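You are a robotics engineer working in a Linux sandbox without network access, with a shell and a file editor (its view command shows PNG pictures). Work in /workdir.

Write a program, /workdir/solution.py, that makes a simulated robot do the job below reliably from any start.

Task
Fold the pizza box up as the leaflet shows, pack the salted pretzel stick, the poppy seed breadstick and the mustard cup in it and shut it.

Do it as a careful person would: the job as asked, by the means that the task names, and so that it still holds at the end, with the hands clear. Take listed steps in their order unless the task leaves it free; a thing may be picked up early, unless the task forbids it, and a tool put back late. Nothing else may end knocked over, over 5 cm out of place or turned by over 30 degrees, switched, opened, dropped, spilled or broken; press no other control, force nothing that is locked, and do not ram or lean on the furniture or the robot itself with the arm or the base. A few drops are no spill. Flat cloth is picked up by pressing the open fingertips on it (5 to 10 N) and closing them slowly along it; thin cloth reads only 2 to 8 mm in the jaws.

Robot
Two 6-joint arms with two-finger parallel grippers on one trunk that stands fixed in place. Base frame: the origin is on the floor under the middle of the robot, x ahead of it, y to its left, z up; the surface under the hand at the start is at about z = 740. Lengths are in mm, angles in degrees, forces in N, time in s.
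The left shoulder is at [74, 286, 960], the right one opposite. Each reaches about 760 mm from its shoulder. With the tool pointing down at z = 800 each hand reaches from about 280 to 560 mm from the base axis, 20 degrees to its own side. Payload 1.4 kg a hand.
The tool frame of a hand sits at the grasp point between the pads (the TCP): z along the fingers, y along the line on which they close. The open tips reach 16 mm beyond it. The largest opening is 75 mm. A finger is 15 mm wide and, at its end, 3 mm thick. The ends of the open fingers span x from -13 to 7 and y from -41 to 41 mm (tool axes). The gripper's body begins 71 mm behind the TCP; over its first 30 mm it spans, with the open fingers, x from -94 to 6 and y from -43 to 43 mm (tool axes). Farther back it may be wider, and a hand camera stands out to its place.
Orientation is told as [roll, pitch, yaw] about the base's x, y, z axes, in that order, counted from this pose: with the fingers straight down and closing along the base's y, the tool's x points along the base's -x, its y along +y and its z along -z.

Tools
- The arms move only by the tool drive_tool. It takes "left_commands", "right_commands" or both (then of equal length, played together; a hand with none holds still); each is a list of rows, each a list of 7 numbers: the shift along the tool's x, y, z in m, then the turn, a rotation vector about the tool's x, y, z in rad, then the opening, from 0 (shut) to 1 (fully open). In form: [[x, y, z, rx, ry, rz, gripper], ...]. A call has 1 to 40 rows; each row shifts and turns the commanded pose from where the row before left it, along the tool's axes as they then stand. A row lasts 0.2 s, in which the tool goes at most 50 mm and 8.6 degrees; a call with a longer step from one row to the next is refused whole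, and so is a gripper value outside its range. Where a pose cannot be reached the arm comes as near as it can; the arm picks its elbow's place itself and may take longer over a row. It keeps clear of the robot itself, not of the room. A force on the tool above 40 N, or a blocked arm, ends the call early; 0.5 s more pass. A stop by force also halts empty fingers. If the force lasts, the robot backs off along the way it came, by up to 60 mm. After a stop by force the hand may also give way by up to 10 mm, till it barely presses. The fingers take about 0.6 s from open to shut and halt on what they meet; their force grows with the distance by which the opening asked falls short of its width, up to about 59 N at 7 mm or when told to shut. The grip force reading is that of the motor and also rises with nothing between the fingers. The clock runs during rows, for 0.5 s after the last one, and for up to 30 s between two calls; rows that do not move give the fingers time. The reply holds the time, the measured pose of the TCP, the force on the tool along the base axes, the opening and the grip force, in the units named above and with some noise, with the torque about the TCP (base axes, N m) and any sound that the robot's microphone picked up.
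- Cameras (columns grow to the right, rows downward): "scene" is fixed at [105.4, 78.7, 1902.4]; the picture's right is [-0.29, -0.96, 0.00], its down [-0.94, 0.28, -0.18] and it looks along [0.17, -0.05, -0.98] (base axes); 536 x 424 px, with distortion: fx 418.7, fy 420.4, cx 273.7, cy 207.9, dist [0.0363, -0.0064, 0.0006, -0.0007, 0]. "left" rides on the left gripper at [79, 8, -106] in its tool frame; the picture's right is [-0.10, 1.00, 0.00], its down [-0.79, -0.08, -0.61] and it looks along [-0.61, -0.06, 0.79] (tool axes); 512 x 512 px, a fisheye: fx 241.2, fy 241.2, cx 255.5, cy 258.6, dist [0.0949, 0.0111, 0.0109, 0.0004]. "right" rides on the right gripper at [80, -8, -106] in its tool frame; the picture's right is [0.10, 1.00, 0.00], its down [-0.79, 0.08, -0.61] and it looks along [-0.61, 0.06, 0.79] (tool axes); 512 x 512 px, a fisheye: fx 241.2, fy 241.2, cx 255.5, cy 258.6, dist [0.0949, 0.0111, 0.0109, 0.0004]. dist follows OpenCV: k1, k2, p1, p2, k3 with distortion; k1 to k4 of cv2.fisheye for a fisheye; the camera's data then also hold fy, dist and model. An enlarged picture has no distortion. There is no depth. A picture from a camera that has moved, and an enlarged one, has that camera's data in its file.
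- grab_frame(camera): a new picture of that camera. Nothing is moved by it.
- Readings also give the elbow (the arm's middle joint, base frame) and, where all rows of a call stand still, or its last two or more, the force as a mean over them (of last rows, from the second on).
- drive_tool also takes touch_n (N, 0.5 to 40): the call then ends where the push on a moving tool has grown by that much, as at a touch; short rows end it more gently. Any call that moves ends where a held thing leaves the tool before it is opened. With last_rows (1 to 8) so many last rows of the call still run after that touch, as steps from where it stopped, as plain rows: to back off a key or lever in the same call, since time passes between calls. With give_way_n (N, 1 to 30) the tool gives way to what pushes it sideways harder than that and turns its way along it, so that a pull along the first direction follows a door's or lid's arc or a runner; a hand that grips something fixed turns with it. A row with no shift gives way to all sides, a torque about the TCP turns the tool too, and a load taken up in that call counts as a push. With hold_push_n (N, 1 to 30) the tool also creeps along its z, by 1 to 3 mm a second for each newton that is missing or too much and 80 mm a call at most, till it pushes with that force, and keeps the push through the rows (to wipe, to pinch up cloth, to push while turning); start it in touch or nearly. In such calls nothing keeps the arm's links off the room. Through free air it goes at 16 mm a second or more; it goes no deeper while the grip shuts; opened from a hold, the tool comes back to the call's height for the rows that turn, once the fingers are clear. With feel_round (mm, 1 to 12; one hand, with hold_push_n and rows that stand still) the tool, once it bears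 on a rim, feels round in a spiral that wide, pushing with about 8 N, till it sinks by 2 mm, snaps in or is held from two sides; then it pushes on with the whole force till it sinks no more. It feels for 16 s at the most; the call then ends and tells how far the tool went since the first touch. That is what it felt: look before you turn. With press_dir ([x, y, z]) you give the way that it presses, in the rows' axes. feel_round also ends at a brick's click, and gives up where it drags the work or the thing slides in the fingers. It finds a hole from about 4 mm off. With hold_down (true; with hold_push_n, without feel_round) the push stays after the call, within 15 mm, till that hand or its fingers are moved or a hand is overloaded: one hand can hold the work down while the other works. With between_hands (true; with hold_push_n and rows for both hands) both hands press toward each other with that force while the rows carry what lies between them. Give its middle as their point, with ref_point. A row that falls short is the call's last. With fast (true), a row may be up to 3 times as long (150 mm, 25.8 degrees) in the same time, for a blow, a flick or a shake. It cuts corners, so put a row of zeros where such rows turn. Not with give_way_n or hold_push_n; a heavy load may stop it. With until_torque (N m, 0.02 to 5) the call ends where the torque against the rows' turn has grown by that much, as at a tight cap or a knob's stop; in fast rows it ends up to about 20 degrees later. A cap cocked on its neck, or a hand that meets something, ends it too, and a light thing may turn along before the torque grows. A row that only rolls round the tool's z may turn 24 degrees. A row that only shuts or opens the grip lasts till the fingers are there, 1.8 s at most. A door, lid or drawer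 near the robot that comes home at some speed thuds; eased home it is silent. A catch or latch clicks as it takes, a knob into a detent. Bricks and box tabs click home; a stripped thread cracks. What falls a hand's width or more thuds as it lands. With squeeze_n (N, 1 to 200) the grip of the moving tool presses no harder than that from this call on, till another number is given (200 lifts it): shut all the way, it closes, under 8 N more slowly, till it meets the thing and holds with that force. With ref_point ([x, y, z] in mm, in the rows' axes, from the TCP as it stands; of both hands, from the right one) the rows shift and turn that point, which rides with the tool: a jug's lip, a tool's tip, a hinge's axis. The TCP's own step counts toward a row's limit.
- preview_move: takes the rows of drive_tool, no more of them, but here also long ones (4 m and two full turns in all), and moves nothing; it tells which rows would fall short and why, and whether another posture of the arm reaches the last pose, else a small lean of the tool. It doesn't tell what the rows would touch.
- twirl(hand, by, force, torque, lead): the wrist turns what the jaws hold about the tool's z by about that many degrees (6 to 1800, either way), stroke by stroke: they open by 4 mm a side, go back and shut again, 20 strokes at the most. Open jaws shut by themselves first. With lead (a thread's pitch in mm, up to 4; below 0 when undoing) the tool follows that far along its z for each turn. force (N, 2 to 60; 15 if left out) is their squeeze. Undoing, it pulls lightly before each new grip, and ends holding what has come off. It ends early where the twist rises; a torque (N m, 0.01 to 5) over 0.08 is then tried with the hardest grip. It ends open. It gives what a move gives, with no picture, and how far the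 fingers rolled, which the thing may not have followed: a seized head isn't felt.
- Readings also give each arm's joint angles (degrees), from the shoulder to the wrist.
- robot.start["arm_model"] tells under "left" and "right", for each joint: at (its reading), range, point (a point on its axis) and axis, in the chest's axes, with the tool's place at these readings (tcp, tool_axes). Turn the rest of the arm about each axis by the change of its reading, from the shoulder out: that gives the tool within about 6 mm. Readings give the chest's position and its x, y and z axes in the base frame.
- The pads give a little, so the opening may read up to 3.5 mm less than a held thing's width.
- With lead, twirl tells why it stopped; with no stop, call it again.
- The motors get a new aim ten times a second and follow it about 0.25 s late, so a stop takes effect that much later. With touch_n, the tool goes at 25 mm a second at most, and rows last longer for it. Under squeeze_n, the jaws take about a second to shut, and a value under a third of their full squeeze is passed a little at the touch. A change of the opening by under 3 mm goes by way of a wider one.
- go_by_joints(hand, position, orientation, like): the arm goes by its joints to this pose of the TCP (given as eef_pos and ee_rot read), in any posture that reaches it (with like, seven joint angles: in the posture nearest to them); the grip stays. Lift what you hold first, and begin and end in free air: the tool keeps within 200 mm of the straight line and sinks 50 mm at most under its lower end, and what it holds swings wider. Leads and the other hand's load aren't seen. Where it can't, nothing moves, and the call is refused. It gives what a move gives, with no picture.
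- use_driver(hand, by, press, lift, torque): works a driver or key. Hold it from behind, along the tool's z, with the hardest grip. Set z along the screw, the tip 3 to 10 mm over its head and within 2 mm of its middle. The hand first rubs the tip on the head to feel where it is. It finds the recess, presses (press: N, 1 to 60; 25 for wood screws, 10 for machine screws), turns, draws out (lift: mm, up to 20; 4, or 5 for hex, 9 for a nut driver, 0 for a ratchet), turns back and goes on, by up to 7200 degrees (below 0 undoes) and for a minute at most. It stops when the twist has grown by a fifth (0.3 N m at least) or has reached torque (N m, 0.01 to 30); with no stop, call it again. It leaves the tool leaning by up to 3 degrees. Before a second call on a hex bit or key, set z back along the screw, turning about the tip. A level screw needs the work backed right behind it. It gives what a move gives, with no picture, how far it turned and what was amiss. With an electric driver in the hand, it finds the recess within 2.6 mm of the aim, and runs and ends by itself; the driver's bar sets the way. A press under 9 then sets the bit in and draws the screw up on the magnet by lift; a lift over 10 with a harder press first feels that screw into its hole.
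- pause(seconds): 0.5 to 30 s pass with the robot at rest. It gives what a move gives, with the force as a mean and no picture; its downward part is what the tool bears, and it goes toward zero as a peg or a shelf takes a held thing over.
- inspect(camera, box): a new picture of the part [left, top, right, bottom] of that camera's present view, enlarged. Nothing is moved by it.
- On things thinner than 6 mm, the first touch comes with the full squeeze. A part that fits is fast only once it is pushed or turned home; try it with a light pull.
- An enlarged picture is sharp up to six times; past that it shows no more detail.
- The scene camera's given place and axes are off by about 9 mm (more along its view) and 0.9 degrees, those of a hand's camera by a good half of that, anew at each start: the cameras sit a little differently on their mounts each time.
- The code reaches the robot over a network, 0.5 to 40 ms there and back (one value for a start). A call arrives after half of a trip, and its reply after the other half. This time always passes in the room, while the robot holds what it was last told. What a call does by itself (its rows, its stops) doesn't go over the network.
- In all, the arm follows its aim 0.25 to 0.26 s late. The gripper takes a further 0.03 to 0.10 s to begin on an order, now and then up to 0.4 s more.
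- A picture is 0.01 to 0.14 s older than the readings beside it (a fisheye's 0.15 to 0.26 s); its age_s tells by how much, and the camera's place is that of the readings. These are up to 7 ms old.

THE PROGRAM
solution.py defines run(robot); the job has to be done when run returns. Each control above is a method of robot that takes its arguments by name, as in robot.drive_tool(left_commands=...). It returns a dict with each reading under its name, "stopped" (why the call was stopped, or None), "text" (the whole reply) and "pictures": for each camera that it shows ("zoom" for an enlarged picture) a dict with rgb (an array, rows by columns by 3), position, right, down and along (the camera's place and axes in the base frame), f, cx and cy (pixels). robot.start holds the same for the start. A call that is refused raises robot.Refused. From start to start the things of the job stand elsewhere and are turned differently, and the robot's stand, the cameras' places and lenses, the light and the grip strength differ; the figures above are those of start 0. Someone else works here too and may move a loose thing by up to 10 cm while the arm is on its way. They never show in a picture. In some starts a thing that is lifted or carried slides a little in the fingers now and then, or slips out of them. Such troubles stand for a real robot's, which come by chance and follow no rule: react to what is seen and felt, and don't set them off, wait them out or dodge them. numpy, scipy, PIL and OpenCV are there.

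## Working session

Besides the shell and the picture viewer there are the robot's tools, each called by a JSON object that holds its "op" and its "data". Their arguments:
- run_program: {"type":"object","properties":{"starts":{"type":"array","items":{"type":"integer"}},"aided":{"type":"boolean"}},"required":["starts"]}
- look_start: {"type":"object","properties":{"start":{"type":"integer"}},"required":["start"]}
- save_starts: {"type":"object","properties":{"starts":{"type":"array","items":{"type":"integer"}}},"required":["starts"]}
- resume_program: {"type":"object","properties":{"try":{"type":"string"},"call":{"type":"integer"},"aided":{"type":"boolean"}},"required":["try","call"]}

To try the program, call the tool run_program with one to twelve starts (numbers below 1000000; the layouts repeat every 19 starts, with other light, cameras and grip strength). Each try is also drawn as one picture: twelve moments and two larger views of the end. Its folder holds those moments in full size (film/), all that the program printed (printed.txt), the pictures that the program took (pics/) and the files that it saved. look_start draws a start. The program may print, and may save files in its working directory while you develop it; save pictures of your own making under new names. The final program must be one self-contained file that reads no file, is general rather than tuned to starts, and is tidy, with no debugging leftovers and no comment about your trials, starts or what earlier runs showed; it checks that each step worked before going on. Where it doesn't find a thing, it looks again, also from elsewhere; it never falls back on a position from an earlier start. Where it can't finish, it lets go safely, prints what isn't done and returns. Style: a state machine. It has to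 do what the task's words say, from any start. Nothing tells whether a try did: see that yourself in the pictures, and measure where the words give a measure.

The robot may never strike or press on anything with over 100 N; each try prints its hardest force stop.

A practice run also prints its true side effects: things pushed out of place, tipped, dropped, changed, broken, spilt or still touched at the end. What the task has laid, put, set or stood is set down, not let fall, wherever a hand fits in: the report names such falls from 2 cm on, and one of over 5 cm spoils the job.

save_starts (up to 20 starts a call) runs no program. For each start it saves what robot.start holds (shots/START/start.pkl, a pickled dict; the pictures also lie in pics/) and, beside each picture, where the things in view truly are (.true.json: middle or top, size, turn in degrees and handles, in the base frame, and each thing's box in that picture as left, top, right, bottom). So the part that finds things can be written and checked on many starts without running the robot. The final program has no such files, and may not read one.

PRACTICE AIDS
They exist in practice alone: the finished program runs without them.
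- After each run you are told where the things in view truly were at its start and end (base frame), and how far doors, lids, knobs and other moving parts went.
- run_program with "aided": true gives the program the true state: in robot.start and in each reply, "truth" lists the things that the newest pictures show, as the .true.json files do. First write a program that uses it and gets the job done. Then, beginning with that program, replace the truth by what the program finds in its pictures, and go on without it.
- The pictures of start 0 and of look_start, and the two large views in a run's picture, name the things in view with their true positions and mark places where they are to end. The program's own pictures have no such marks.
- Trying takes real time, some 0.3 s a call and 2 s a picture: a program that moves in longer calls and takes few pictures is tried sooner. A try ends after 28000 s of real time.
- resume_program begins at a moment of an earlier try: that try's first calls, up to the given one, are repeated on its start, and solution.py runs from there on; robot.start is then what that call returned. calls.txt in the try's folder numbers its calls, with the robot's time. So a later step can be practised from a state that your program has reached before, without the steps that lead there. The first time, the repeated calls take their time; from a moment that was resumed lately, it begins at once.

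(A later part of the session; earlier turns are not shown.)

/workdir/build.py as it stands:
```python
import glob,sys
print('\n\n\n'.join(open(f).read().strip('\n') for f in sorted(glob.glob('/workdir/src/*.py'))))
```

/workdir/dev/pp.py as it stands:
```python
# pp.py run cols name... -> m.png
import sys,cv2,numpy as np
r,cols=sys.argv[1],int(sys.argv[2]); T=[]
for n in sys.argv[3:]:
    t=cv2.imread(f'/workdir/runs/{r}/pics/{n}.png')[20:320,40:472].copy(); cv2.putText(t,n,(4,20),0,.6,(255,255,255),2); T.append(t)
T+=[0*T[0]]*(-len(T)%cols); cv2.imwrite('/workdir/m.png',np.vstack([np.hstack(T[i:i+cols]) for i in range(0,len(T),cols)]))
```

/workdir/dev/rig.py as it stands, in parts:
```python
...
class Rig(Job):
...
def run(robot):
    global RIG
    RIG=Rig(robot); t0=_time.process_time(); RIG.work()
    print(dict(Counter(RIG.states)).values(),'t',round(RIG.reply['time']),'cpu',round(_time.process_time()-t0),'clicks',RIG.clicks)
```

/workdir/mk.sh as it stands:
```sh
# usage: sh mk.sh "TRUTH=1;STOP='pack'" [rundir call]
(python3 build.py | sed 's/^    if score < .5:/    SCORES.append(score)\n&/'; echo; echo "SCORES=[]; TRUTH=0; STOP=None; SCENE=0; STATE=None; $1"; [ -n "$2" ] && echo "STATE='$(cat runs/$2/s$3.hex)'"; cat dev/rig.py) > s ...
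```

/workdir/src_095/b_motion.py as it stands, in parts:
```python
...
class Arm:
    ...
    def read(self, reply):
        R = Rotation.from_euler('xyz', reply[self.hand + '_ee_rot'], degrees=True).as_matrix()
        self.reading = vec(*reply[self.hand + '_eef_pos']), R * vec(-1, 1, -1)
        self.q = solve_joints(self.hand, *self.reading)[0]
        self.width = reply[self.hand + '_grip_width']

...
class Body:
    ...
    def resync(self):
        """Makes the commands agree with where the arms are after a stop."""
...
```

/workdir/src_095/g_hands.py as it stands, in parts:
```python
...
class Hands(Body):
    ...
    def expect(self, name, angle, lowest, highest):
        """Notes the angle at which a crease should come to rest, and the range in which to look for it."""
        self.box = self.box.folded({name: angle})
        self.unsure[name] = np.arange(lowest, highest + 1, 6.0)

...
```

```bash
cd /workdir && ls runs | tail -2; awk '/curl_fro/{f=1} f' runs/096_start69/log.txt | cut -c1-150 | head -90
```

```text
095_start83
096_start69
 291 curl_fro r(-2 -152 69) L(4 -5 0) F(0 0 3)5 w36.7 H21 top=4 fw=52 in=4
 293 curl_fro r(-2 -131 43) L(2 -2 -1) F(0 1 2)4 w2.4 H21 top=1 fw=56 in=1
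 295 curl_fro r(-2 -102 52) L(2 -2 1) F(0 2 1)6 w2.4 H20 ns=77 nfe=93 top=8 fw=91 ffe=94
 298 curl_fro r(-2 -125 48) L(2 -3 -2) F(1 -4 -3)6 w2.4 H21 nfe=83 top=41 fw=66 in=3 ffe=83
 300 curl_fro r(-2 -141 36) L(2 -3 -5) F(1 -3 -5)6 w2.4 H20 nfe=80 top=74 fw=41
 302 curl_fro r(-2 -144 30) L(2 -5 -8) F(1 -3 -6)10 w2.4 H20 top=89 fw=32 in=6
 305 curl_fro r(0 -117 106) L(0 -1 1) F(0 0 0)2 w40.5 H20 top=51 fw=40 in=2
 307 release l(-14 74 83) L(1 1 -2) F(0 0 -1)3 w0.0 
== fold_front_wall 307 t=379
 look 312 [382.5 -49. 0.1] fw=37 top=55 ERR [-2.1 7.6 1. ] top+4 fw-3 | 
 314 hold l(-16 74 5) L(6 1 -2) F(0 0 -19)21 w0.0 
 look 316 [383.4 -49.5 -0. ] ERR [-1.2 7.5 0.7] top+4 fw-3 | 
 318 roll_inn r(-2 -108 39) L(2 -2 3) F(0 1 2)7 w75.1 H22 nfe=89 fw=82 ffe=88
 320 roll_inn r(-2 -103 40) L(2 -1 3) F(0 2 1)6 w75.1 H21 nfe=100 top=46 fw=90 ffe=98
 322 roll_inn r(-2 -63 79) L(2 -2 0) F(0 2 0)5 w53.0 H22 nfe=105 top=51 fw=92 ffe=103
 324 roll_inn r(-1 -63 79) L(1 -2 0) F(0 2 0)3 w53.0 H21 
 326 roll_inn r(-2 -63 79) L(2 -2 0) F(0 1 0)2 w53.0 H22 
 328 roll_inn r(-1 -58 71) L(1 -2 -2) F(0 1 -2)2 w51.0 H22 ns=81 nfe=107 top=62 in=5 ffe=106
 330 roll_inn r(-1 -56 61) L(1 -2 -3) F(0 0 -5)6 w49.0 H21 ns=84 nfe=109 top=69 in=11 fs=84 ffe=108
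 332 roll_inn r(0 -59 46) L(0 1 4) F(0 -2 -7)7 w49.0 H21 ns=92 nfe=104 top=90 fw=90 in=13 fs=92 ffe=104
 334 roll_inn r(0 -59 46) L(0 -2 -4) F(0 -3 -12)11 w46.2 H22 
 336 roll_inn r(0 -59 45) L(0 -2 -3) F(0 -4 -11)12 w46.2 H22 in=15
 338 roll_inn r(0 -59 45) L(0 -2 -3) F(0 -4 -11)12 w46.2 H23 nfe=102 ffe=102
 340 roll_inn r(0 -63 41) L(0 -3 -8) F(0 -5 -13)12 w40.8 H22 nfe=100 top=81 in=34 ffe=100
 342 roll_inn r(0 -63 39) L(0 -2 -6) F(0 -5 -12)12 w40.8 H21 in=37
 344 roll_inn r(0 -64 38) L(0 -1 -5) F(0 -5 -12)11 w40.8 H21 in=40
 346 roll_inn r(-1 -77 22) L(1 4 3) F(0 -4 -5)7 w32.0 H21 ns=90 nfe=90 top=97 in=53 fs=90 ffe=90
 348 roll_inn r(-1 -76 20) L(1 3 5) F(0 -3 -5)6 w32.0 H22 
 350 roll_inn r(0 -81 16) L(0 1 3) F(0 -2 -4)7 w24.5 H22 top=93 in=67
 352 roll_inn r(-1 -80 5) L(1 0 7) F(0 -2 -1)5 w24.1 H21 top=84 in=79
 354 roll_inn r(0 -81 3) L(0 1 4) F(0 -2 -2)5 w23.8 H21 
 356 seat_tab r(-2 -103 4) L(2 1 7) F(0 0 3)6 w8.5 H21 ns=88 top=71 in=110 fs=88
 359 seat_tab r(-2 -98 3) L(2 0 1) F(0 0 1)2 w8.5 H22 
 361 seat_tab r(-2 -100 3) L(2 2 1) F(0 -6 0)8 w8.5 H21 
 363 seat_tab r(-2 -95 3) L(2 3 3) F(0 -7 1)9 w30.9 H20 in=108
 365 seat_tab r(0 -94 73) L(0 -4 2) F(0 -1 1)1 w30.3 H22 top=73 in=106
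 !! 367 ['heard: click, click']
 367 hold r(-1 -94 55) L(1 -4 0) F(0 -1 -20)22 w0.0 H21 top=85 in=94
 370 release r(0 -90 104) L(-1 -4 1) F(0 -1 0)2 w0.0 H21 top=90 in=89
 372 release l(-17 73 81) L(0 2 -2) F(0 0 -1)3 w0.0 
== fold_front_wall 372 t=434
```

```bash
cd /workdir && cat > dev/probe.py <<'E'
def run(robot):
    r=robot.start
    print({k:r[k] for k in r if k.endswith(('eef_pos','grip_width','ft_force'))},[l for l in r['text'].split('\n') if 'heard' in l or 'stop' in l])
    T={}
    for c in ('scene','left','right'):
        T.update({t['name']:t for t in robot.grab_frame(camera=c)['truth']})
    print({k[10:]:v['now'] for k,v in T.items() if 'now' in v and v['now']>1},T['pizza box']['centre'],T['pizza box']['yaw'])
E
cp dev/probe.py solution.py; head -c 600 runs/095_start69/calls.txt; ls runs/095_start69
```

```text
1 0.1 s preview_move
2 4.8 s drive_tool
3 4.8 s grab_frame
4 6.2 s grab_frame
5 7.6 s grab_frame
6 8.9 s preview_move
7 14.7 s drive_tool
8 14.7 s grab_frame
9 14.8 s preview_move
10 16.8 s drive_tool
11 16.8 s grab_frame
12 16.9 s preview_move
13 19.1 s drive_tool
14 19.1 s grab_frame
15 19.2 s preview_move
16 21.6 s drive_tool
17 21.6 s grab_frame
18 21.7 s preview_move
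19 23.9 s drive_tool
20 23.9 s grab_frame
21 24.0 s preview_move
22 26.4 s drive_tool
23 26.4 s grab_frame
24 26.5 s preview_move
25 29.3 s drive_tool
26 29.3 s grab_frame
27 29.4 s preview_move
28 31.8 s drive_tool
29 31.8 scalls.txt
film
film.png
pics
printed.txt
solution.py
```

{"op": "resume_program", "data": {"try": "095_start69", "call": 343, "aided": true}}

```text
start 69: the program ran to its end; ended at 416 s after 3 calls; force stops 0; side effects: snack box is still touched; snack box front is still touched; snack box inner is still touched; picture: runs/097_start69/film.png
truly, at the start (base frame, mm): pizza box middle [417.0, -61.0, 741.0], turned 6.0 degrees; salted pretzel stick middle [316.0, -386.0, 766.0], turned 55.0 degrees; pizza box inside top [417.0, -59.0, 743.0], turned 6.0 degrees; poppy seed breadstick middle [372.0, -429.0, 766.0], turned 50.0 degrees; mustard cup middle [230.0, 421.0, 755.0], turned 170.0 degrees; pizza box left back ear middle [283.0, 53.0, 741.0], turned to 0.0 degrees (shut 90.0, open 0.0); pizza box left lid wing middle [281.0, 179.0, 741.0], turned to 0.0 degrees (shut 90.0, open 0.0); pizza box left side middle [296.0, -73.0, 741.0], turned to 0.0 degrees (shut 90.0, open 0.0); pizza box back wall middle [405.0, 66.0, 741.0], turned to -0.0 degrees (shut 90.0, open 0.0); pizza box left front ear middle [309.0, -200.0, 741.0], turned to -0.0 degrees (shut 90.0, open 0.0); pizza box lid middle [393.0, 187.0, 741.0], turned to 0.0 degrees (shut 90.0, open 0.0); pizza box wall top middle [433.0, -217.0, 741.0], turned to -0.0 degrees (shut 90.0, open 0.0); pizza box front wall middle [430.0, -188.0, 741.0], turned to -0.0 degrees (shut 90.0, open 0.0); pizza box inner wall middle [436.0, -245.0, 741.0],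 turned to 0.0 degrees (shut 90.0, open 0.0); white serving board middle [344.0, -408.0, 746.0], turned -37.0 degrees; pizza box right back ear middle [526.0, 77.0, 741.0], turned to 0.0 degrees (shut 90.0, open 0.0)
truly, at the end (base frame, mm): pizza box middle [388.0, -54.0, 741.0], turned 0.0 degrees; salted pretzel stick middle [316.0, -386.0, 766.0], turned 55.0 degrees; pizza box inside top [388.0, -52.0, 743.0], turned 0.0 degrees; poppy seed breadstick middle [372.0, -429.0, 766.0], turned 50.0 degrees; mustard cup middle [230.0, 421.0, 755.0], turned 170.0 degrees; pizza box inner wall middle [387.0, -141.0, 769.0], turned to 64.6 degrees (shut 90.0, open 0.0); pizza box front wall middle [387.0, -156.0, 767.0], turned to 88.8 degrees (shut 90.0, open 0.0); pizza box wall top middle [387.0, -153.0, 792.0], turned to 95.4 degrees (shut 90.0, open 0.0); pizza box back wall middle [389.0, 73.0, 741.0], turned to 0.2 degrees (shut 90.0, open 0.0); pizza box left back ear middle [321.0, 44.0, 767.0], turned to 90.2 degrees (shut 90.0, open 0.0); pizza box left front ear middle [320.0, -152.0, 767.0], turned to 89.6 degrees (shut 90.0, open 0.0); pizza box right back ear middle [457.0, 42.0, 767.0], turned to 93.1 degrees (shut 90.0, open 0.0); pizza box left side middle [292.0, -53.0, 767.0], turned to 89.8 degrees (shut 90.0, open 0.0); pizza box right side middle [485.0, -55.0, 767.0], turned to 89.8 degrees (shut 90.0, open 0.0); pizza box lid middle [390.0, 195.0, 742.0], turned to -0.2 degrees (shut 90.0, open 0.0); pizza box left lid wing middle [278.0, 199.0, 742.0], turned to 0.1 degrees (shut 90.0, open 0.0)
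truly, parts that move: pizza box left back ear turns from 90 (shut) to 0 (open) degrees: 0 at the start, -3.1 to 153.7 on the way, 90.2 at the end; pizza box left lid wing turns from 90 (shut) to 0 (open) degrees: 0 at the start, 0 to 0.1 on the way, 0.1 at the end; pizza box left side turns from 90 (shut) to 0 (open) degrees: 0 at the start, 0 to 136.1 on the way, 89.8 at the end; pizza box back wall turns from 90 (shut) to 0 (open) degrees: -0 at the start, -3.2 to 0.2 on the way, 0.2 at the end; pizza box left front ear turns from 90 (shut) to 0 (open) degrees: -0 at the start, -3.1 to 138.5 on the way, 89.6 at the end; pizza box lid turns from 90 (shut) to 0 (open) degrees: 0 at the start, -0.2 to 0.2 on the way, -0.2 at the end; pizza box wall top turns from 90 (shut) to 0 (open) degrees: -0 at the start, -0 to 95.4 on the way, 95.4 at the end; pizza box front wall turns from 90 (shut) to 0 (open) degrees: -0 at the start, -0 to 93.4 on the way, 88.8 at the end
{'left_eef_pos': [372.4, 24.5, 757.4], 'left_ft_force': [-0.1, 0.1, 19.5], 'left_grip_width': 0.0, 'right_eef_pos': [390.0, -144.8, 767.1], 'right_ft_force': [-0.5, -1.5, 6.8], 'right_grip_width': 24.5} []
{'inner wall': 64.6, 'front wall': 88.8, 'wall top': 95.4, 'left back ear': 90.2, 'right front ear': 89.7, 'left front ear': 89.6, 'right back ear': 93.1, 'left side': 89.8, 'right side': 89.8} [388.0, -54.0, 741.0] 0.0
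```

{"op": "resume_program", "data": {"try": "095_start69", "call": 352, "aided": true}}

```text
start 69: the program ran to its end; ended at 426 s after 3 calls; force stops 0; side effects: snack box is still touched; snack box inner is still touched; picture: runs/098_start69/film.png
truly, at the start (base frame, mm): pizza box middle [417.0, -61.0, 741.0], turned 6.0 degrees; salted pretzel stick middle [316.0, -386.0, 766.0], turned 55.0 degrees; pizza box inside top [417.0, -59.0, 743.0], turned 6.0 degrees; poppy seed breadstick middle [372.0, -429.0, 766.0], turned 50.0 degrees; mustard cup middle [230.0, 421.0, 755.0], turned 170.0 degrees; pizza box left back ear middle [283.0, 53.0, 741.0], turned to 0.0 degrees (shut 90.0, open 0.0); pizza box left lid wing middle [281.0, 179.0, 741.0], turned to 0.0 degrees (shut 90.0, open 0.0); pizza box left side middle [296.0, -73.0, 741.0], turned to 0.0 degrees (shut 90.0, open 0.0); pizza box back wall middle [405.0, 66.0, 741.0], turned to -0.0 degrees (shut 90.0, open 0.0); pizza box left front ear middle [309.0, -200.0, 741.0], turned to -0.0 degrees (shut 90.0, open 0.0); pizza box lid middle [393.0, 187.0, 741.0], turned to 0.0 degrees (shut 90.0, open 0.0); pizza box wall top middle [433.0, -217.0, 741.0], turned to -0.0 degrees (shut 90.0, open 0.0); pizza box front wall middle [430.0, -188.0, 741.0], turned to -0.0 degrees (shut 90.0, open 0.0); pizza box inner wall middle [436.0, -245.0, 741.0], turned to 0.0 degrees (shut 90.0, open 0.0); white serving board middle [344.0, -408.0, 746.0], turned -37.0 degrees; pizza box right back ear middle [526.0, 77.0, 741.0], turned to 0.0 degrees (shut 90.0, open 0.0)
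truly, at the end (base frame, mm): pizza box middle [388.0, -54.0, 741.0], turned 0.0 degrees; salted pretzel stick middle [316.0, -386.0, 766.0], turned 55.0 degrees; pizza box inside top [388.0, -53.0, 743.0], turned 0.0 degrees; poppy seed breadstick middle [372.0, -429.0, 766.0], turned 50.0 degrees; mustard cup middle [230.0, 421.0, 755.0], turned 170.0 degrees; pizza box front wall middle [387.0, -156.0, 767.0], turned to 89.9 degrees (shut 90.0, open 0.0); pizza box inner wall middle [387.0, -149.0, 770.0], turned to 109.1 degrees (shut 90.0, open 0.0); pizza box wall top middle [387.0, -153.0, 794.0], turned to 71.0 degrees (shut 90.0, open 0.0); pizza box back wall middle [389.0, 73.0, 742.0], turned to 0.2 degrees (shut 90.0, open 0.0); pizza box left back ear middle [320.0, 44.0, 768.0], turned to 90.2 degrees (shut 90.0, open 0.0); pizza box left front ear middle [319.0, -152.0, 768.0], turned to 89.6 degrees (shut 90.0, open 0.0); pizza box right back ear middle [457.0, 42.0, 768.0], turned to 93.1 degrees (shut 90.0, open 0.0); pizza box left side middle [291.0, -54.0, 767.0], turned to 88.4 degrees (shut 90.0, open 0.0); pizza box right side middle [485.0, -55.0, 767.0], turned to 88.4 degrees (shut 90.0, open 0.0); pizza box lid middle [390.0, 195.0, 742.0], turned to -0.2 degrees (shut 90.0, open 0.0); pizza box left lid wing middle [278.0, 199.0, 742.0], turned to 0.1 degrees (shut 90.0, open 0.0)
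truly, parts that move: pizza box left back ear turns from 90 (shut) to 0 (open) degrees: 0 at the start, 0 to 90.2 on the way, 90.2 at the end; pizza box left lid wing turns from 90 (shut) to 0 (open) degrees: 0 at the start, 0 to 0.1 on the way, 0.1 at the end; pizza box left side turns from 90 (shut) to 0 (open) degrees: 0 at the start, 0 to 89.8 on the way, 88.4 at the end; pizza box back wall turns from 90 (shut) to 0 (open) degrees: -0 at the start, -0 to 0.2 on the way, 0.2 at the end; pizza box left front ear turns from 90 (shut) to 0 (open) degrees: -0 at the start, -0 to 89.6 on the way, 89.6 at the end; pizza box lid turns from 90 (shut) to 0 (open) degrees: 0 at the start, -0.2 to 0 on the way, -0.2 at the end; pizza box wall top turns from 90 (shut) to 0 (open) degrees: -0 at the start, -0 to 95.4 on the way, 71 at the end; pizza box front wall turns from 90 (shut) to 0 (open) degrees: -0 at the start, -0 to 90 on the way, 89.9 at the end
{'left_eef_pos': [372.4, 24.3, 757.5], 'left_ft_force': [-0.2, -0.6, 19.2], 'left_grip_width': 0.0, 'right_eef_pos': [388.4, -167.2, 759.8], 'right_ft_force': [2.1, 8.0, -1.6], 'right_grip_width': 30.9} []
{'front wall': 89.9, 'inner wall': 109.1, 'wall top': 71.0, 'left back ear': 90.2, 'left front ear': 89.6, 'right back ear': 93.1, 'left side': 88.4, 'right side': 88.4} [388.0, -54.0, 741.0] 0.0
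```

{"op": "resume_program", "data": {"try": "095_start69", "call": 354, "aided": true}}

```text
start 69: the program ran to its end; ended at 428 s after 3 calls; force stops 0; side effects: snack box is still touched; picture: runs/099_start69/film.png
truly, at the start (base frame, mm): pizza box middle [417.0, -61.0, 741.0], turned 6.0 degrees; salted pretzel stick middle [316.0, -386.0, 766.0], turned 55.0 degrees; pizza box inside top [417.0, -59.0, 743.0], turned 6.0 degrees; poppy seed breadstick middle [372.0, -429.0, 766.0], turned 50.0 degrees; mustard cup middle [230.0, 421.0, 755.0], turned 170.0 degrees; pizza box left back ear middle [283.0, 53.0, 741.0], turned to 0.0 degrees (shut 90.0, open 0.0); pizza box left lid wing middle [281.0, 179.0, 741.0], turned to 0.0 degrees (shut 90.0, open 0.0); pizza box left side middle [296.0, -73.0, 741.0], turned to 0.0 degrees (shut 90.0, open 0.0); pizza box back wall middle [405.0, 66.0, 741.0], turned to -0.0 degrees (shut 90.0, open 0.0); pizza box left front ear middle [309.0, -200.0, 741.0], turned to -0.0 degrees (shut 90.0, open 0.0); pizza box lid middle [393.0, 187.0, 741.0], turned to 0.0 degrees (shut 90.0, open 0.0); pizza box wall top middle [433.0, -217.0, 741.0], turned to -0.0 degrees (shut 90.0, open 0.0); pizza box front wall middle [430.0, -188.0, 741.0], turned to -0.0 degrees (shut 90.0, open 0.0); pizza box inner wall middle [436.0, -245.0, 741.0], turned to 0.0 degrees (shut 90.0, open 0.0); white serving board middle [344.0, -408.0, 746.0], turned -37.0 degrees; pizza box right back ear middle [526.0, 77.0, 741.0], turned to 0.0 degrees (shut 90.0, open 0.0)
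truly, at the end (base frame, mm): pizza box middle [388.0, -54.0, 741.0], turned 0.0 degrees; salted pretzel stick middle [316.0, -386.0, 766.0], turned 55.0 degrees; pizza box inside top [388.0, -53.0, 743.0], turned 0.0 degrees; poppy seed breadstick middle [372.0, -429.0, 766.0], turned 50.0 degrees; mustard cup middle [230.0, 421.0, 755.0], turned 170.0 degrees; pizza box wall top middle [387.0, -153.0, 794.0], turned to 69.5 degrees (shut 90.0, open 0.0); pizza box back wall middle [389.0, 73.0, 742.0], turned to 0.2 degrees (shut 90.0, open 0.0); pizza box inner wall middle [387.0, -149.0, 770.0], turned to 109.0 degrees (shut 90.0, open 0.0); pizza box left back ear middle [320.0, 44.0, 768.0], turned to 90.2 degrees (shut 90.0, open 0.0); pizza box front wall middle [387.0, -156.0, 767.0], turned to 89.8 degrees (shut 90.0, open 0.0); pizza box right back ear middle [457.0, 42.0, 768.0], turned to 93.1 degrees (shut 90.0, open 0.0); pizza box left front ear middle [319.0, -152.0, 768.0], turned to 89.6 degrees (shut 90.0, open 0.0); pizza box left side middle [291.0, -54.0, 767.0], turned to 88.3 degrees (shut 90.0, open 0.0); pizza box right side middle [485.0, -55.0, 767.0], turned to 88.3 degrees (shut 90.0, open 0.0); pizza box lid middle [390.0, 195.0, 742.0], turned to -0.2 degrees (shut 90.0, open 0.0); pizza box left lid wing middle [278.0, 199.0, 742.0], turned to 0.1 degrees (shut 90.0, open 0.0)
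truly, parts that move: pizza box left back ear turns from 90 (shut) to 0 (open) degrees: 0 at the start, 0 to 90.2 on the way, 90.2 at the end; pizza box left lid wing turns from 90 (shut) to 0 (open) degrees: 0 at the start, 0 to 0.1 on the way, 0.1 at the end; pizza box left side turns from 90 (shut) to 0 (open) degrees: 0 at the start, 0 to 88.4 on the way, 88.3 at the end; pizza box back wall turns from 90 (shut) to 0 (open) degrees: -0 at the start, -0 to 0.2 on the way, 0.2 at the end; pizza box left front ear turns from 90 (shut) to 0 (open) degrees: -0 at the start, -0 to 89.6 on the way, 89.6 at the end; pizza box lid turns from 90 (shut) to 0 (open) degrees: 0 at the start, -0.2 to 0 on the way, -0.2 at the end; pizza box wall top turns from 90 (shut) to 0 (open) degrees: -0 at the start, -0 to 71 on the way, 69.5 at the end; pizza box front wall turns from 90 (shut) to 0 (open) degrees: -0 at the start, -0 to 89.9 on the way, 89.8 at the end
{'left_eef_pos': [372.4, 24.3, 757.5], 'left_ft_force': [-0.2, 0.1, 19.6], 'left_grip_width': 0.0, 'right_eef_pos': [393.2, -149.3, 830.9], 'right_ft_force': [0.4, -1.1, -2.0], 'right_grip_width': 30.3} []
{'wall top': 69.5, 'inner wall': 109.0, 'left back ear': 90.2, 'front wall': 89.8, 'right back ear': 93.1, 'left front ear': 89.6, 'left side': 88.3, 'right side': 88.3} [388.0, -54.0, 741.0] 0.0
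```

```bash
cd /workdir && for r in runs/087_* runs/092_* runs/094_*; do echo -n "${r#runs/}: "; grep -A3 "seat_tab" $r/log.txt | grep "seat_tab\|hold\|heard" | sed -E 's/^ *[0-9]+ (seat_tab|hold) [rl]\([-0-9]+ ([-0-9]+ [-0-9]+)\) L[^)]*\) F\([-0-9]+ ([-0-9]+ [-0-9]+)\)[0-9]+ w[0-9.]+ H[0-9]+/(\2;\3)/; s/ (ns|fs|nfe|ffe)=[0-9]+//g; s/.*heard: //; s/click/c/g' | tr '\n' ' '; echo; done | cut -c1-260
```

```text
087_start38: (-102 15;0 -3) in=109 top=71 (-98 3;0 0) in=105 top=76 (-100 3;-6 -1)  (-97 4;-6 0) in=103 top=78 box=(382, -59, 1, 0) (-97 76;0 -2) in=101 c, c'] (-95 54;0 -20) in=95 top=84 
087_start39: (-102 11;0 0) in=109 top=71 (-98 3;0 1) in=105 top=76 (-99 3;-6 1)  (-96 4;-7 1)  (-96 78;0 -1) in=102 c, c'] (-95 54;-1 -19) in=95 top=84 
087_start40: (-104 12;0 -1) top=71 in=109 (-100 4;0 0)  (-101 4;-6 -1)  (-88 5;-8 0) box=(379, -62, 0, 0) UPSET 395 Upset('stopped in row 2 (left hand): the force on the tool passed its limit at 40 N (the readings are from after the stop); the commanded pose i
087_start41: (-102 15;0 -3) in=109 top=71 fw=90 (-98 3;0 0) box=(389, -55, 5, 0) (-100 3;-6 -1)  (-98 4;-6 1) box=(389, -57, 5, 0) (-97 75;0 0) in=106 c, c'] (-98 55;0 -21) in=95 top=84 
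087_start42: (-103 13;0 -1) in=109 top=71 fw=90 (-98 3;0 0)  (-100 3;-6 0)  (-97 3;-7 2) box=(384, -67, 1, 0) (-98 75;0 1) in=105 top=74 c, c'] (-98 54;0 -19) in=96 top=84 
087_start43: (-103 15;0 -2) in=109 top=71 (-99 3;0 1)  (-100 4;-6 -1)  (-96 4;-7 1) in=107 top=73 box=(366, -66, -1, 0) (-96 75;0 -1) in=101 top=78 c, c'] (-97 58;0 -21) in=89 top=90 
087_start44: (-104 4;0 3) top=69 in=111 (-99 3;0 0)  (-101 3;-5 0)  (-97 3;-6 1) top=71 (-96 74;0 0) in=109 (-97 56;0 -21)  (-103 10;0 0)  (-98 3;0 0)  (-99 3;-6 0)  (-95 4;-7 1) top=73 in=107 (-95 75;0 0)  c, c'] (-97 55;0 -20) top=83 in=96 
087_start45: (-103 16;0 -2) fw=90 top=70 in=110 (-99 4;0 0)  (-101 4;-6 0)  (-97 4;-6 1) top=72 in=108 box=(388, 57, 176, 0) (-98 78;0 -1) top=74 in=104 c, c'] (-98 55;0 -20) top=84 in=95 
092_start46: (-102 15;0 -3) top=70 in=110 (-99 3;0 0) (-100 4;-6 0)  (-96 4;-7 1) top=73 in=107 (-97 77;0 -1) in=105 c, c'] (-97 56;0 -20) top=85 in=94 
092_start47: (-102 12;0 0) top=70 in=110 (-98 2;0 1)  (-100 3;-6 1)  (-97 3;-7 2) top=72 in=108 box=(396, -67, 3, 0) (-96 74;-1 1) in=106 c, c'] (-97 54;0 -19) top=85 in=94 
092_start48: (-102 13;0 -1) fw=90 in=108 top=72 (-98 4;0 0) in=113 top=67 (-99 4;-6 0)  (-95 4;-7 1) in=109 top=71 (-96 77;0 -1) in=107 c, c'] (-96 56;0 -20) in=92 top=87 
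092_start49: (-103 12;0 -1) top=71 in=109 (-98 3;0 0)  (-99 3;-6 0)  (-95 4;-7 1)  (-98 76;0 -1) top=73 in=106 c, c'] (-98 57;0 -22) top=85 in=94 
092_start50: (-102 13;0 -1) in=110 top=70 (-98 3;0 1)  (-99 3;-6 0)  (-96 3;-7 1) in=107 top=73 (-96 74;0 0) in=105 c, c'] (-98 55;0 -20) in=94 top=86 
092_start51: (-104 15;0 -2) in=110 top=70 (-100 3;0 0)  (-101 4;-5 0)  (-98 4;-6 0) in=108 top=72 box=(383, -62, 1, 0) (-95 75;0 0) in=106 c, c'] (-97 54;0 -20) in=92 top=87 
092_start52: (-102 14;0 -2) in=109 top=71 fw=90 (-99 2;0 1)  (-100 2;-6 1)  (-87 3;-8 2) in=106 top=73 box=(394, -73, 2, 0) UPSET 400 Upset('stopped in row 2 (left hand): the force on the tool passed its limit at 40 N (the readings are from after the stop); th
092_start53: (-104 16;1 -3) top=71 in=109 (-100 3;0 0) top=77 in=104 (-101 3;-5 0)  (-97 4;-6 1) in=102 (-98 76;0 0)  c, c'] (-98 55;0 -20) top=86 in=93 
092_start54: (-103 15;0 -3) top=71 in=109 (-99 3;0 0)  (-101 3;-6 0)  (-98 4;-6 1) top=73 (-97 76;0 0) in=104 c, c'] (-98 55;0 -20) top=85 in=94 
092_start55: (-103 16;0 -3) top=71 in=109 box=(393, 62, 180, 0) (-99 4;0 0) box=(393, 62, -180, 0) (-101 4;-6 0)  (-97 4;-7 1) top=74 in=107 (-95 75;-1 1) in=104 c, c'] (-96 53;-1 -19) top=85 in=94 
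094_start64: (-105 6;0 2) in=110 top=71 (-101 4;0 0) in=103 top=77 (-102 4;-5 0)  (-98 4;-6 1)  (-97 77;0 -1) in=101 c, c'] (-97 55;0 -20) in=94 top=85 
```

```bash
cd /workdir && python3 - <<'E'
s=open('dev/rig.py').read()
s=s.replace("RIG=Rig(robot); t0=","RIG=Rig(robot); exec(globals().get('HOOK',''),globals(),{'s':RIG}); t0=")
s+='''
def adopt(s):
    for a in s.arms.values(): a.read(s.robot.start); a.adrift=True
    s.resync()
def sprung(s):
    adopt(s); s.expect('front wall', 89, 35, 95); s.expect('wall top', 90, 54, 90); s.expect('inner wall', 89, 5, 113)
'''
open('dev/rig.py','w').write(s)
E
sh mk.sh "SCENE=1;STOP='fold_back_wall';HOOK='sprung(s);s.tries[\"roll the inner wall over\"]=3'" 096_start69 307
```

```text
(no output)
```

{"op": "resume_program", "data": {"try": "095_start69", "call": 365, "aided": true}}

```text
start 69: the program ran to its end; ended at 502 s after 57 calls; force stops 0; side effects: none; picture: runs/100_start69/film.png
truly, at the start (base frame, mm): pizza box middle [417.0, -61.0, 741.0], turned 6.0 degrees; salted pretzel stick middle [316.0, -386.0, 766.0], turned 55.0 degrees; pizza box inside top [417.0, -59.0, 743.0], turned 6.0 degrees; poppy seed breadstick middle [372.0, -429.0, 766.0], turned 50.0 degrees; mustard cup middle [230.0, 421.0, 755.0], turned 170.0 degrees; pizza box left back ear middle [283.0, 53.0, 741.0], turned to 0.0 degrees (shut 90.0, open 0.0); pizza box left lid wing middle [281.0, 179.0, 741.0], turned to 0.0 degrees (shut 90.0, open 0.0); pizza box left side middle [296.0, -73.0, 741.0], turned to 0.0 degrees (shut 90.0, open 0.0); pizza box back wall middle [405.0, 66.0, 741.0], turned to -0.0 degrees (shut 90.0, open 0.0); pizza box left front ear middle [309.0, -200.0, 741.0],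 turned to -0.0 degrees (shut 90.0, open 0.0); pizza box lid middle [393.0, 187.0, 741.0], turned to 0.0 degrees (shut 90.0, open 0.0); pizza box wall top middle [433.0, -217.0, 741.0], turned to -0.0 degrees (shut 90.0, open 0.0); pizza box front wall middle [430.0, -188.0, 741.0], turned to -0.0 degrees (shut 90.0, open 0.0); pizza box inner wall middle [436.0, -245.0, 741.0], turned to 0.0 degrees (shut 90.0, open 0.0); white serving board middle [344.0, -408.0, 746.0], turned -37.0 degrees; pizza box right back ear middle [526.0, 77.0, 741.0], turned to 0.0 degrees (shut 90.0, open 0.0)
truly, at the end (base frame, mm): pizza box middle [388.0, -57.0, 741.0], turned 0.0 degrees; salted pretzel stick middle [316.0, -386.0, 766.0], turned 55.0 degrees; pizza box inside top [388.0, -56.0, 743.0], turned 0.0 degrees; poppy seed breadstick middle [372.0, -429.0, 766.0], turned 50.0 degrees; mustard cup middle [230.0, 421.0, 755.0], turned 170.0 degrees; pizza box wall top middle [388.0, -156.0, 793.0], turned to 86.1 degrees (shut 90.0, open 0.0); pizza box left back ear middle [321.0, 41.0, 767.0], turned to 90.0 degrees (shut 90.0, open 0.0); pizza box inner wall middle [388.0, -152.0, 768.0], turned to 93.1 degrees (shut 90.0, open 0.0); pizza box front wall middle [388.0, -159.0, 767.0], turned to 89.5 degrees (shut 90.0, open 0.0); pizza box back wall middle [389.0, 70.0, 742.0], turned to 0.1 degrees (shut 90.0, open 0.0); pizza box right back ear middle [457.0, 39.0, 767.0], turned to 93.1 degrees (shut 90.0, open 0.0); pizza box right front ear middle [455.0, -156.0, 768.0], turned to 89.6 degrees (shut 90.0, open 0.0); pizza box left front ear middle [320.0, -155.0, 768.0], turned to 89.6 degrees (shut 90.0, open 0.0); pizza box left side middle [291.0, -57.0,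 767.0], turned to 89.0 degrees (shut 90.0, open 0.0); pizza box right side middle [485.0, -58.0, 767.0], turned to 89.0 degrees (shut 90.0, open 0.0); pizza box lid middle [390.0, 192.0, 742.0], turned to -0.1 degrees (shut 90.0, open 0.0)
truly, parts that move: pizza box left back ear turns from 90 (shut) to 0 (open) degrees: 0 at the start, 0 to 90.2 on the way, 90 at the end; pizza box left lid wing turns from 90 (shut) to 0 (open) degrees: 0 at the start, 0 to 0.1 on the way, 0.1 at the end; pizza box left side turns from 90 (shut) to 0 (open) degrees: 0 at the start, 0 to 89 on the way, 89 at the end; pizza box back wall turns from 90 (shut) to 0 (open) degrees: -0 at the start, -0 to 0.3 on the way, 0.1 at the end; pizza box left front ear turns from 90 (shut) to 0 (open) degrees: -0 at the start, -0 to 95.2 on the way, 89.6 at the end; pizza box lid turns from 90 (shut) to 0 (open) degrees: 0 at the start, -0.2 to 0 on the way, -0.1 at the end; pizza box wall top turns from 90 (shut) to 0 (open) degrees: -0 at the start, -0 to 86.1 on the way, 86.1 at the end; pizza box front wall turns from 90 (shut) to 0 (open) degrees: -0 at the start, -0 to 90.8 on the way, 89.5 at the end
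dict_values([2]) t 502 cpu 2 clicks 2
```

```bash
cd /workdir && cut -c1-170 runs/100_start69/log.txt
```

```text
== fold_front_wall 309 t=444
 look 314 [386.1 -47.9 0.5] fw=51 top=32 in=80 ERR [-2.3 7.5 0.8] top-19 in+19 fbe+3 | nbe=90 ns=84 nfe=83 top=51 fw=53 in=61 fbe=93 fs=83 ffe=85 box=(388, -55, 0, 0)
 316 hold l(-14 73 6) L(4 2 -3) F(0 0 -19)18 w0.0 
 look 318 [387.7 -47.8 0.5] ERR [-0.7 7.8 0.7] top-19 in+19 fbe+3 | 
 320 roll_inn r(-1 -111 40) L(1 1 1) F(0 2 0)3 w75.1 H18 ns=82 nfe=88 top=46 fw=79 in=58 ffe=91
 322 roll_inn r(-1 -105 41) L(1 0 2) F(0 3 1)3 w75.1 H18 nfe=92 fw=88
 324 roll_inn r(-1 -64 79) L(1 -1 0) F(0 3 0)4 w53.0 H18 nfe=95 top=44 fw=91 ffe=95
 326 roll_inn r(0 -60 67) L(0 1 2) F(0 2 -1)2 w51.3 H18 nfe=91 fw=87 ffe=91
 328 roll_inn r(0 -60 51) L(0 2 6) F(0 1 -2)4 w48.6 H19 nfe=89 top=41 fw=85 in=65 ffe=89
 330 roll_inn r(-1 -63 34) L(1 5 16) F(0 -1 -1)7 w48.6 H19 ns=84 top=48 fw=87 in=79
 332 roll_inn r(-1 -65 27) L(1 4 15) F(0 -3 -3)4 w45.9 H18 in=88 fs=85
 334 roll_inn r(-2 -69 20) L(2 3 13) F(0 -4 -4)5 w40.5 H19 ns=86 in=95
 !! 336 ['stopped in row 1 (right hand): the held thing left the tool; the commanded pose is now the measured one']
 336 roll_inn r(-1 -71 19) L(1 -2 6) F(0 -3 -3)6 w32.0 H2 top=51 in=98
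 340 roll_inn r(-3 -81 14) L(3 8 11) F(0 -1 -1)2 w32.0 l(-17 72 5) L(5 3 -2) F(0 0 -19)23 w0.0 top=63 in=95 fs=87 box=(388, -57, 0, 0)
 342 roll_inn r(-2 -83 12) L(2 3 7) F(0 -1 -1)7 w24.1 H22 fw=89 in=97
 344 roll_inn r(-3 -81 10) L(3 1 2) F(0 0 -3)5 w24.1 H21 ns=88 top=66
 346 roll_inn r(-3 -81 3) L(3 1 4) F(0 0 -2)4 w24.1 H22 top=69 in=94
 348 seat_tab r(-3 -106 4) L(3 4 7) F(0 0 3)5 w8.8 H21 in=111
 351 seat_tab r(-1 -101 4) L(1 3 0) F(0 0 0)2 w8.8 H21 top=71
 353 seat_tab r(-2 -102 4) L(2 4 0) F(0 -5 0)7 w8.8 H22 in=109
 355 seat_tab r(-2 -97 3) L(2 4 3) F(0 -6 1)9 w30.6 H22 top=74 in=107
 357 seat_tab r(1 -98 75) L(-1 0 0) F(0 0 0)2 w29.6 H21 in=105
 !! 359 ['heard: click, click']
 359 hold r(-1 -99 55) L(1 0 0) F(0 0 -20)21 w0.0 H21 top=84 in=96 fs=89
 362 release r(-2 -98 106) L(1 -1 0) F(0 0 0)2 w0.0 H21 top=86 in=93
 364 release l(-18 69 81) L(2 4 -2) F(0 1 0)3 w0.0 
== fold_front_wall 364 t=502
```

```bash
cd /workdir && grep -n "grab_frame\|go_by" runs/095_start69/calls.txt | awk -F: '$1>380{printf "%s; ",$2}'; sh mk.sh "SCENE=1;STOP='fold_back_wall';HOOK='sprung(s);s.tries[\"roll the inner wall over\"]=3'" 096_start69 307
```

```text
387 463.9 s go_by_joints; 388 464.6 s go_by_joints; 399 473.0 s go_by_joints; 402 475.1 s grab_frame; 403 475.2 s grab_frame; 414 487.4 s grab_frame; 417 492.9 s grab_frame; 418 492.9 s grab_frame; 431 513.4 s grab_frame; 432 513.4 s grab_frame; 435 517.8 s grab_frame; 464 537.3 s go_by_joints; 465 538.1 s go_by_joints; 472 542.7 s go_by_joints; 473 543.4 s go_by_joints; 506 580.1 s grab_frame; 507 580.1 s grab_frame; 510 585.9 s grab_frame; 533 603.0 s go_by_joints; 534 603.7 s go_by_joints; 537 605.6 s go_by_joints; 538 606.4 s go_by_joints; 565 637.1 s grab_frame; 566 637.2 s grab_frame; 569 643.0 s grab_frame; 
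```

```bash
cd /workdir && sed -n '385,432p' runs/095_start69/calls.txt | cut -c1-200 | tr '\n' ';'; python3 dev/pp.py 095_start69 4 404_right 439_right 440_left 456_left; grep -A14 "UPSET\|!! .*stopped" runs/092_start52/log.txt | cut -c1-190 | head -30
```

```text
385 461.6 s preview_move;386 462.3 s drive_tool;387 463.9 s go_by_joints;388 464.6 s go_by_joints;389 464.6 s preview_move;390 466.1 s drive_tool;391 466.1 s preview_move;392 467.0 s drive_tool;393 467.1 s preview_move;394 469.1 s drive_tool;395 469.2 s preview_move;396 470.1 s drive_tool;397 470.1 s preview_move;398 472.2 s drive_tool;399 473.0 s go_by_joints;400 473.0 s preview_move;401 475.1 s drive_tool;402 475.1 s grab_frame;403 475.2 s grab_frame;404 477.8 s preview_move;405 478.7 s drive_tool;406 478.8 s preview_move;407 480.3 s drive_tool;408 480.3 s preview_move;409 481.2 s drive_tool;410 481.3 s preview_move;411 482.8 s drive_tool;412 482.8 s preview_move;413 487.3 s drive_tool;414 487.4 s grab_frame;415 487.7 s preview_move;416 492.9 s drive_tool;417 492.9 s grab_frame;418 492.9 s grab_frame;419 494.4 s preview_move;420 499.1 s drive_tool;421 499.1 s preview_move;422 502.2 s drive_tool;423 502.3 s preview_move;424 505.2 s drive_tool;425 505.2 s preview_move;426 506.5 s drive_tool;427 506.5 s preview_move;428 508.0 s drive_tool;429 508.1 s preview_move;430 513.4 s drive_tool;431 513.4 s grab_frame;432 513.4 s grab_frame; !! 400 ['stopped in row 2 (left hand): the force on the tool passed its limit at 40 N (the readings are from after the stop); the commanded pose is now the measured one']
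 400 seat_tab r(-2 -87 3) L(2 -6 3) F(0 -8 2)3 w30.4 H3 in=106 top=73 box=(394, -73, 2, 0)
UPSET 400 Upset('stopped in row 2 (left hand): the force on the tool passed its limit at 40 N (the readings are from after the stop); the commanded pose is now the measured one') seat_tabs
 404 recover l(-12 73 5) L(-1 -2 2) F(0 0 -10)11 w0.0 in=104 top=75
 406 recover r(-2 -106 3) L(0 0 0) F(0 0 0)2 w50.4 H11 
 408 release r(0 -106 83) L(-1 0 0) F(0 0 0)1 w50.4 H10 
 410 recover l(-12 73 5) L(-1 -2 2) F(0 0 -10)11 w0.0 
 412 release l(-18 101 75) L(2 1 0) F(0 0 0)2 w0.0 
== fold_front_wall 412 t=449
 look 417 [393.5 -67.2 2.6] fw=89 top=55 in=107 ERR [-0.3 5.6 0.9] in+4 top-21 nfe-8 ffe-7 | 
 419 hold l(-15 74 3) L(5 1 0) F(0 1 -18)21 w0.0 
 look 421 [394. -67.7 2.6] ERR [0.2 5.3 0.8] in+4 top-21 nfe-8 | 
 423 fold_fro r(4 -99 10) L(1 1 2) F(0 0 1)5 w49.8 H20 
 425 seat_tab r(1 -103 11) L(-1 1 0) F(0 0 0)5 w8.4 H19 top=77
 428 seat_tab r(-1 -98 2) L(1 0 2) F(0 0 0)2 w8.4 H20 in=102
 430 seat_tab r(-1 -99 3) L(1 1 1) F(0 -6 0)6 w8.4 H20 
 432 seat_tab r(-1 -95 3) L(1 2 3) F(0 -7 2)10 w30.2 H19 top=79
```

View /workdir/m.png

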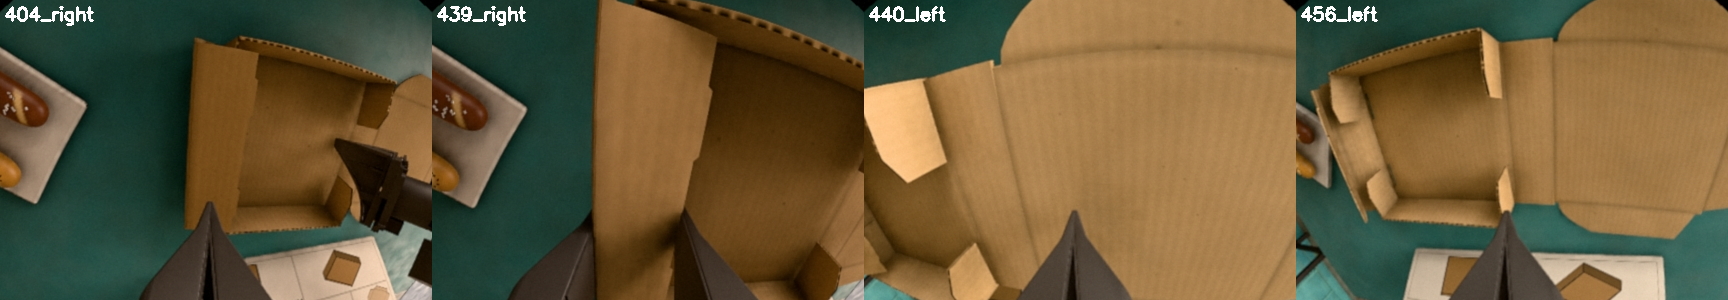

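```bash
cd /workdir && cat > dev/probe.py <<'E'
def run(robot):
    print(' | '.join(l for l in robot.start['text'].split('\n') if not any(w in l for w in ('chest','elbow','joint angles','torque','grasp_f'))))
E
cp dev/probe.py solution.py
```

```text
(no output)
```

{"op": "resume_program", "data": {"try": "095_start69", "call": 386}}

```text
start 69: the program ran to its end; ended at 462 s after 0 calls; force stops 1, the hardest at 40 N; side effects: snack box is still touched; snack box front is still touched; snack box inner is still touched; picture: runs/101_start69/film.png
truly, at the start (base frame, mm): pizza box middle [417.0, -61.0, 741.0], turned 6.0 degrees; salted pretzel stick middle [316.0, -386.0, 766.0], turned 55.0 degrees; pizza box inside top [417.0, -59.0, 743.0], turned 6.0 degrees; poppy seed breadstick middle [372.0, -429.0, 766.0], turned 50.0 degrees; mustard cup middle [230.0, 421.0, 755.0], turned 170.0 degrees; pizza box left back ear middle [283.0, 53.0, 741.0], turned to 0.0 degrees (shut 90.0, open 0.0); pizza box left lid wing middle [281.0, 179.0, 741.0], turned to 0.0 degrees (shut 90.0, open 0.0); pizza box left side middle [296.0, -73.0, 741.0], turned to 0.0 degrees (shut 90.0, open 0.0); pizza box back wall middle [405.0, 66.0, 741.0], turned to -0.0 degrees (shut 90.0, open 0.0); pizza box left front ear middle [309.0, -200.0, 741.0], turned to -0.0 degrees (shut 90.0, open 0.0); pizza box lid middle [393.0, 187.0, 741.0], turned to 0.0 degrees (shut 90.0, open 0.0); pizza box wall top middle [433.0, -217.0, 741.0], turned to -0.0 degrees (shut 90.0, open 0.0); pizza box front wall middle [430.0, -188.0, 741.0], turned to -0.0 degrees (shut 90.0, open 0.0); pizza box inner wall middle [436.0, -245.0, 741.0], turned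 to 0.0 degrees (shut 90.0, open 0.0); white serving board middle [344.0, -408.0, 746.0], turned -37.0 degrees; pizza box right back ear middle [526.0, 77.0, 741.0], turned to 0.0 degrees (shut 90.0, open 0.0)
truly, at the end (base frame, mm): pizza box middle [389.0, -57.0, 742.0], turned 0.0 degrees; salted pretzel stick middle [316.0, -386.0, 766.0], turned 55.0 degrees; pizza box inside top [389.0, -55.0, 743.0], turned 0.0 degrees; poppy seed breadstick middle [372.0, -429.0, 766.0], turned 50.0 degrees; mustard cup middle [230.0, 421.0, 755.0], turned 170.0 degrees; pizza box inner wall middle [388.0, -140.0, 777.0], turned to 99.5 degrees (shut 90.0, open 0.0); pizza box front wall middle [388.0, -159.0, 767.0], turned to 88.5 degrees (shut 90.0, open 0.0); pizza box wall top middle [388.0, -157.0, 795.0], turned to 47.2 degrees (shut 90.0, open 0.0); pizza box back wall middle [389.0, 71.0, 742.0], turned to -0.1 degrees (shut 90.0, open 0.0); pizza box left back ear middle [319.0, 42.0, 770.0], turned to 90.1 degrees (shut 90.0, open 0.0); pizza box left front ear middle [319.0, -155.0, 769.0], turned to 89.4 degrees (shut 90.0, open 0.0); pizza box right front ear middle [457.0, -155.0, 769.0], turned to 89.4 degrees (shut 90.0, open 0.0); pizza box right back ear middle [459.0, 40.0, 770.0], turned to 93.1 degrees (shut 90.0, open 0.0); pizza box left side middle [290.0, -56.0, 767.0], turned to 85.6 degrees (shut 90.0, open 0.0); pizza box right side middle [487.0, -57.0, 767.0], turned to 85.6 degrees (shut 90.0, open 0.0); pizza box lid middle [390.0, 193.0, 742.0], turned to -0.3 degrees (shut 90.0, open 0.0)
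truly, parts that move: pizza box left back ear turns from 90 (shut) to 0 (open) degrees: 0 at the start, 0 to 90.2 on the way, 90.1 at the end; pizza box left lid wing turns from 90 (shut) to 0 (open) degrees: 0 at the start, 0 to 0 on the way, 0 at the end; pizza box left side turns from 90 (shut) to 0 (open) degrees: 0 at the start, 0 to 85.6 on the way, 85.6 at the end; pizza box back wall turns from 90 (shut) to 0 (open) degrees: -0 at the start, -0.1 to 0.2 on the way, -0.1 at the end; pizza box left front ear turns from 90 (shut) to 0 (open) degrees: -0 at the start, -0 to 95.4 on the way, 89.4 at the end; pizza box lid turns from 90 (shut) to 0 (open) degrees: 0 at the start, -0.3 to 0 on the way, -0.3 at the end; pizza box wall top turns from 90 (shut) to 0 (open) degrees: -0 at the start, -0 to 50.6 on the way, 47.2 at the end; pizza box front wall turns from 90 (shut) to 0 (open) degrees: -0 at the start, -0 to 91 on the way, 88.5 at the end
time: 462.3 | left_eef_pos: [377.8, 13.8, 768.2] | left_ee_rot: [-40.0, -4.5, 3.2] | left_ft_force: [0.1, -0.2, 1.2] | left_grip_width: 0.0 | right_eef_pos: [388.1, -143.6, 770.0] | right_ee_rot: [0.8, 0.8, 4.4] | right_ft_force: [3.7, 1.1, -0.5] | right_grip_width: 34.0 | right joints allow a turn about the tool's z of: [100.0, -140.0] | stops so far: 1, the hardest at 40 N | stopped in row 1 (left hand): the force on the tool passed its limit at 40 N (the readings are from after the stop); the commanded pose is now the measured one
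```

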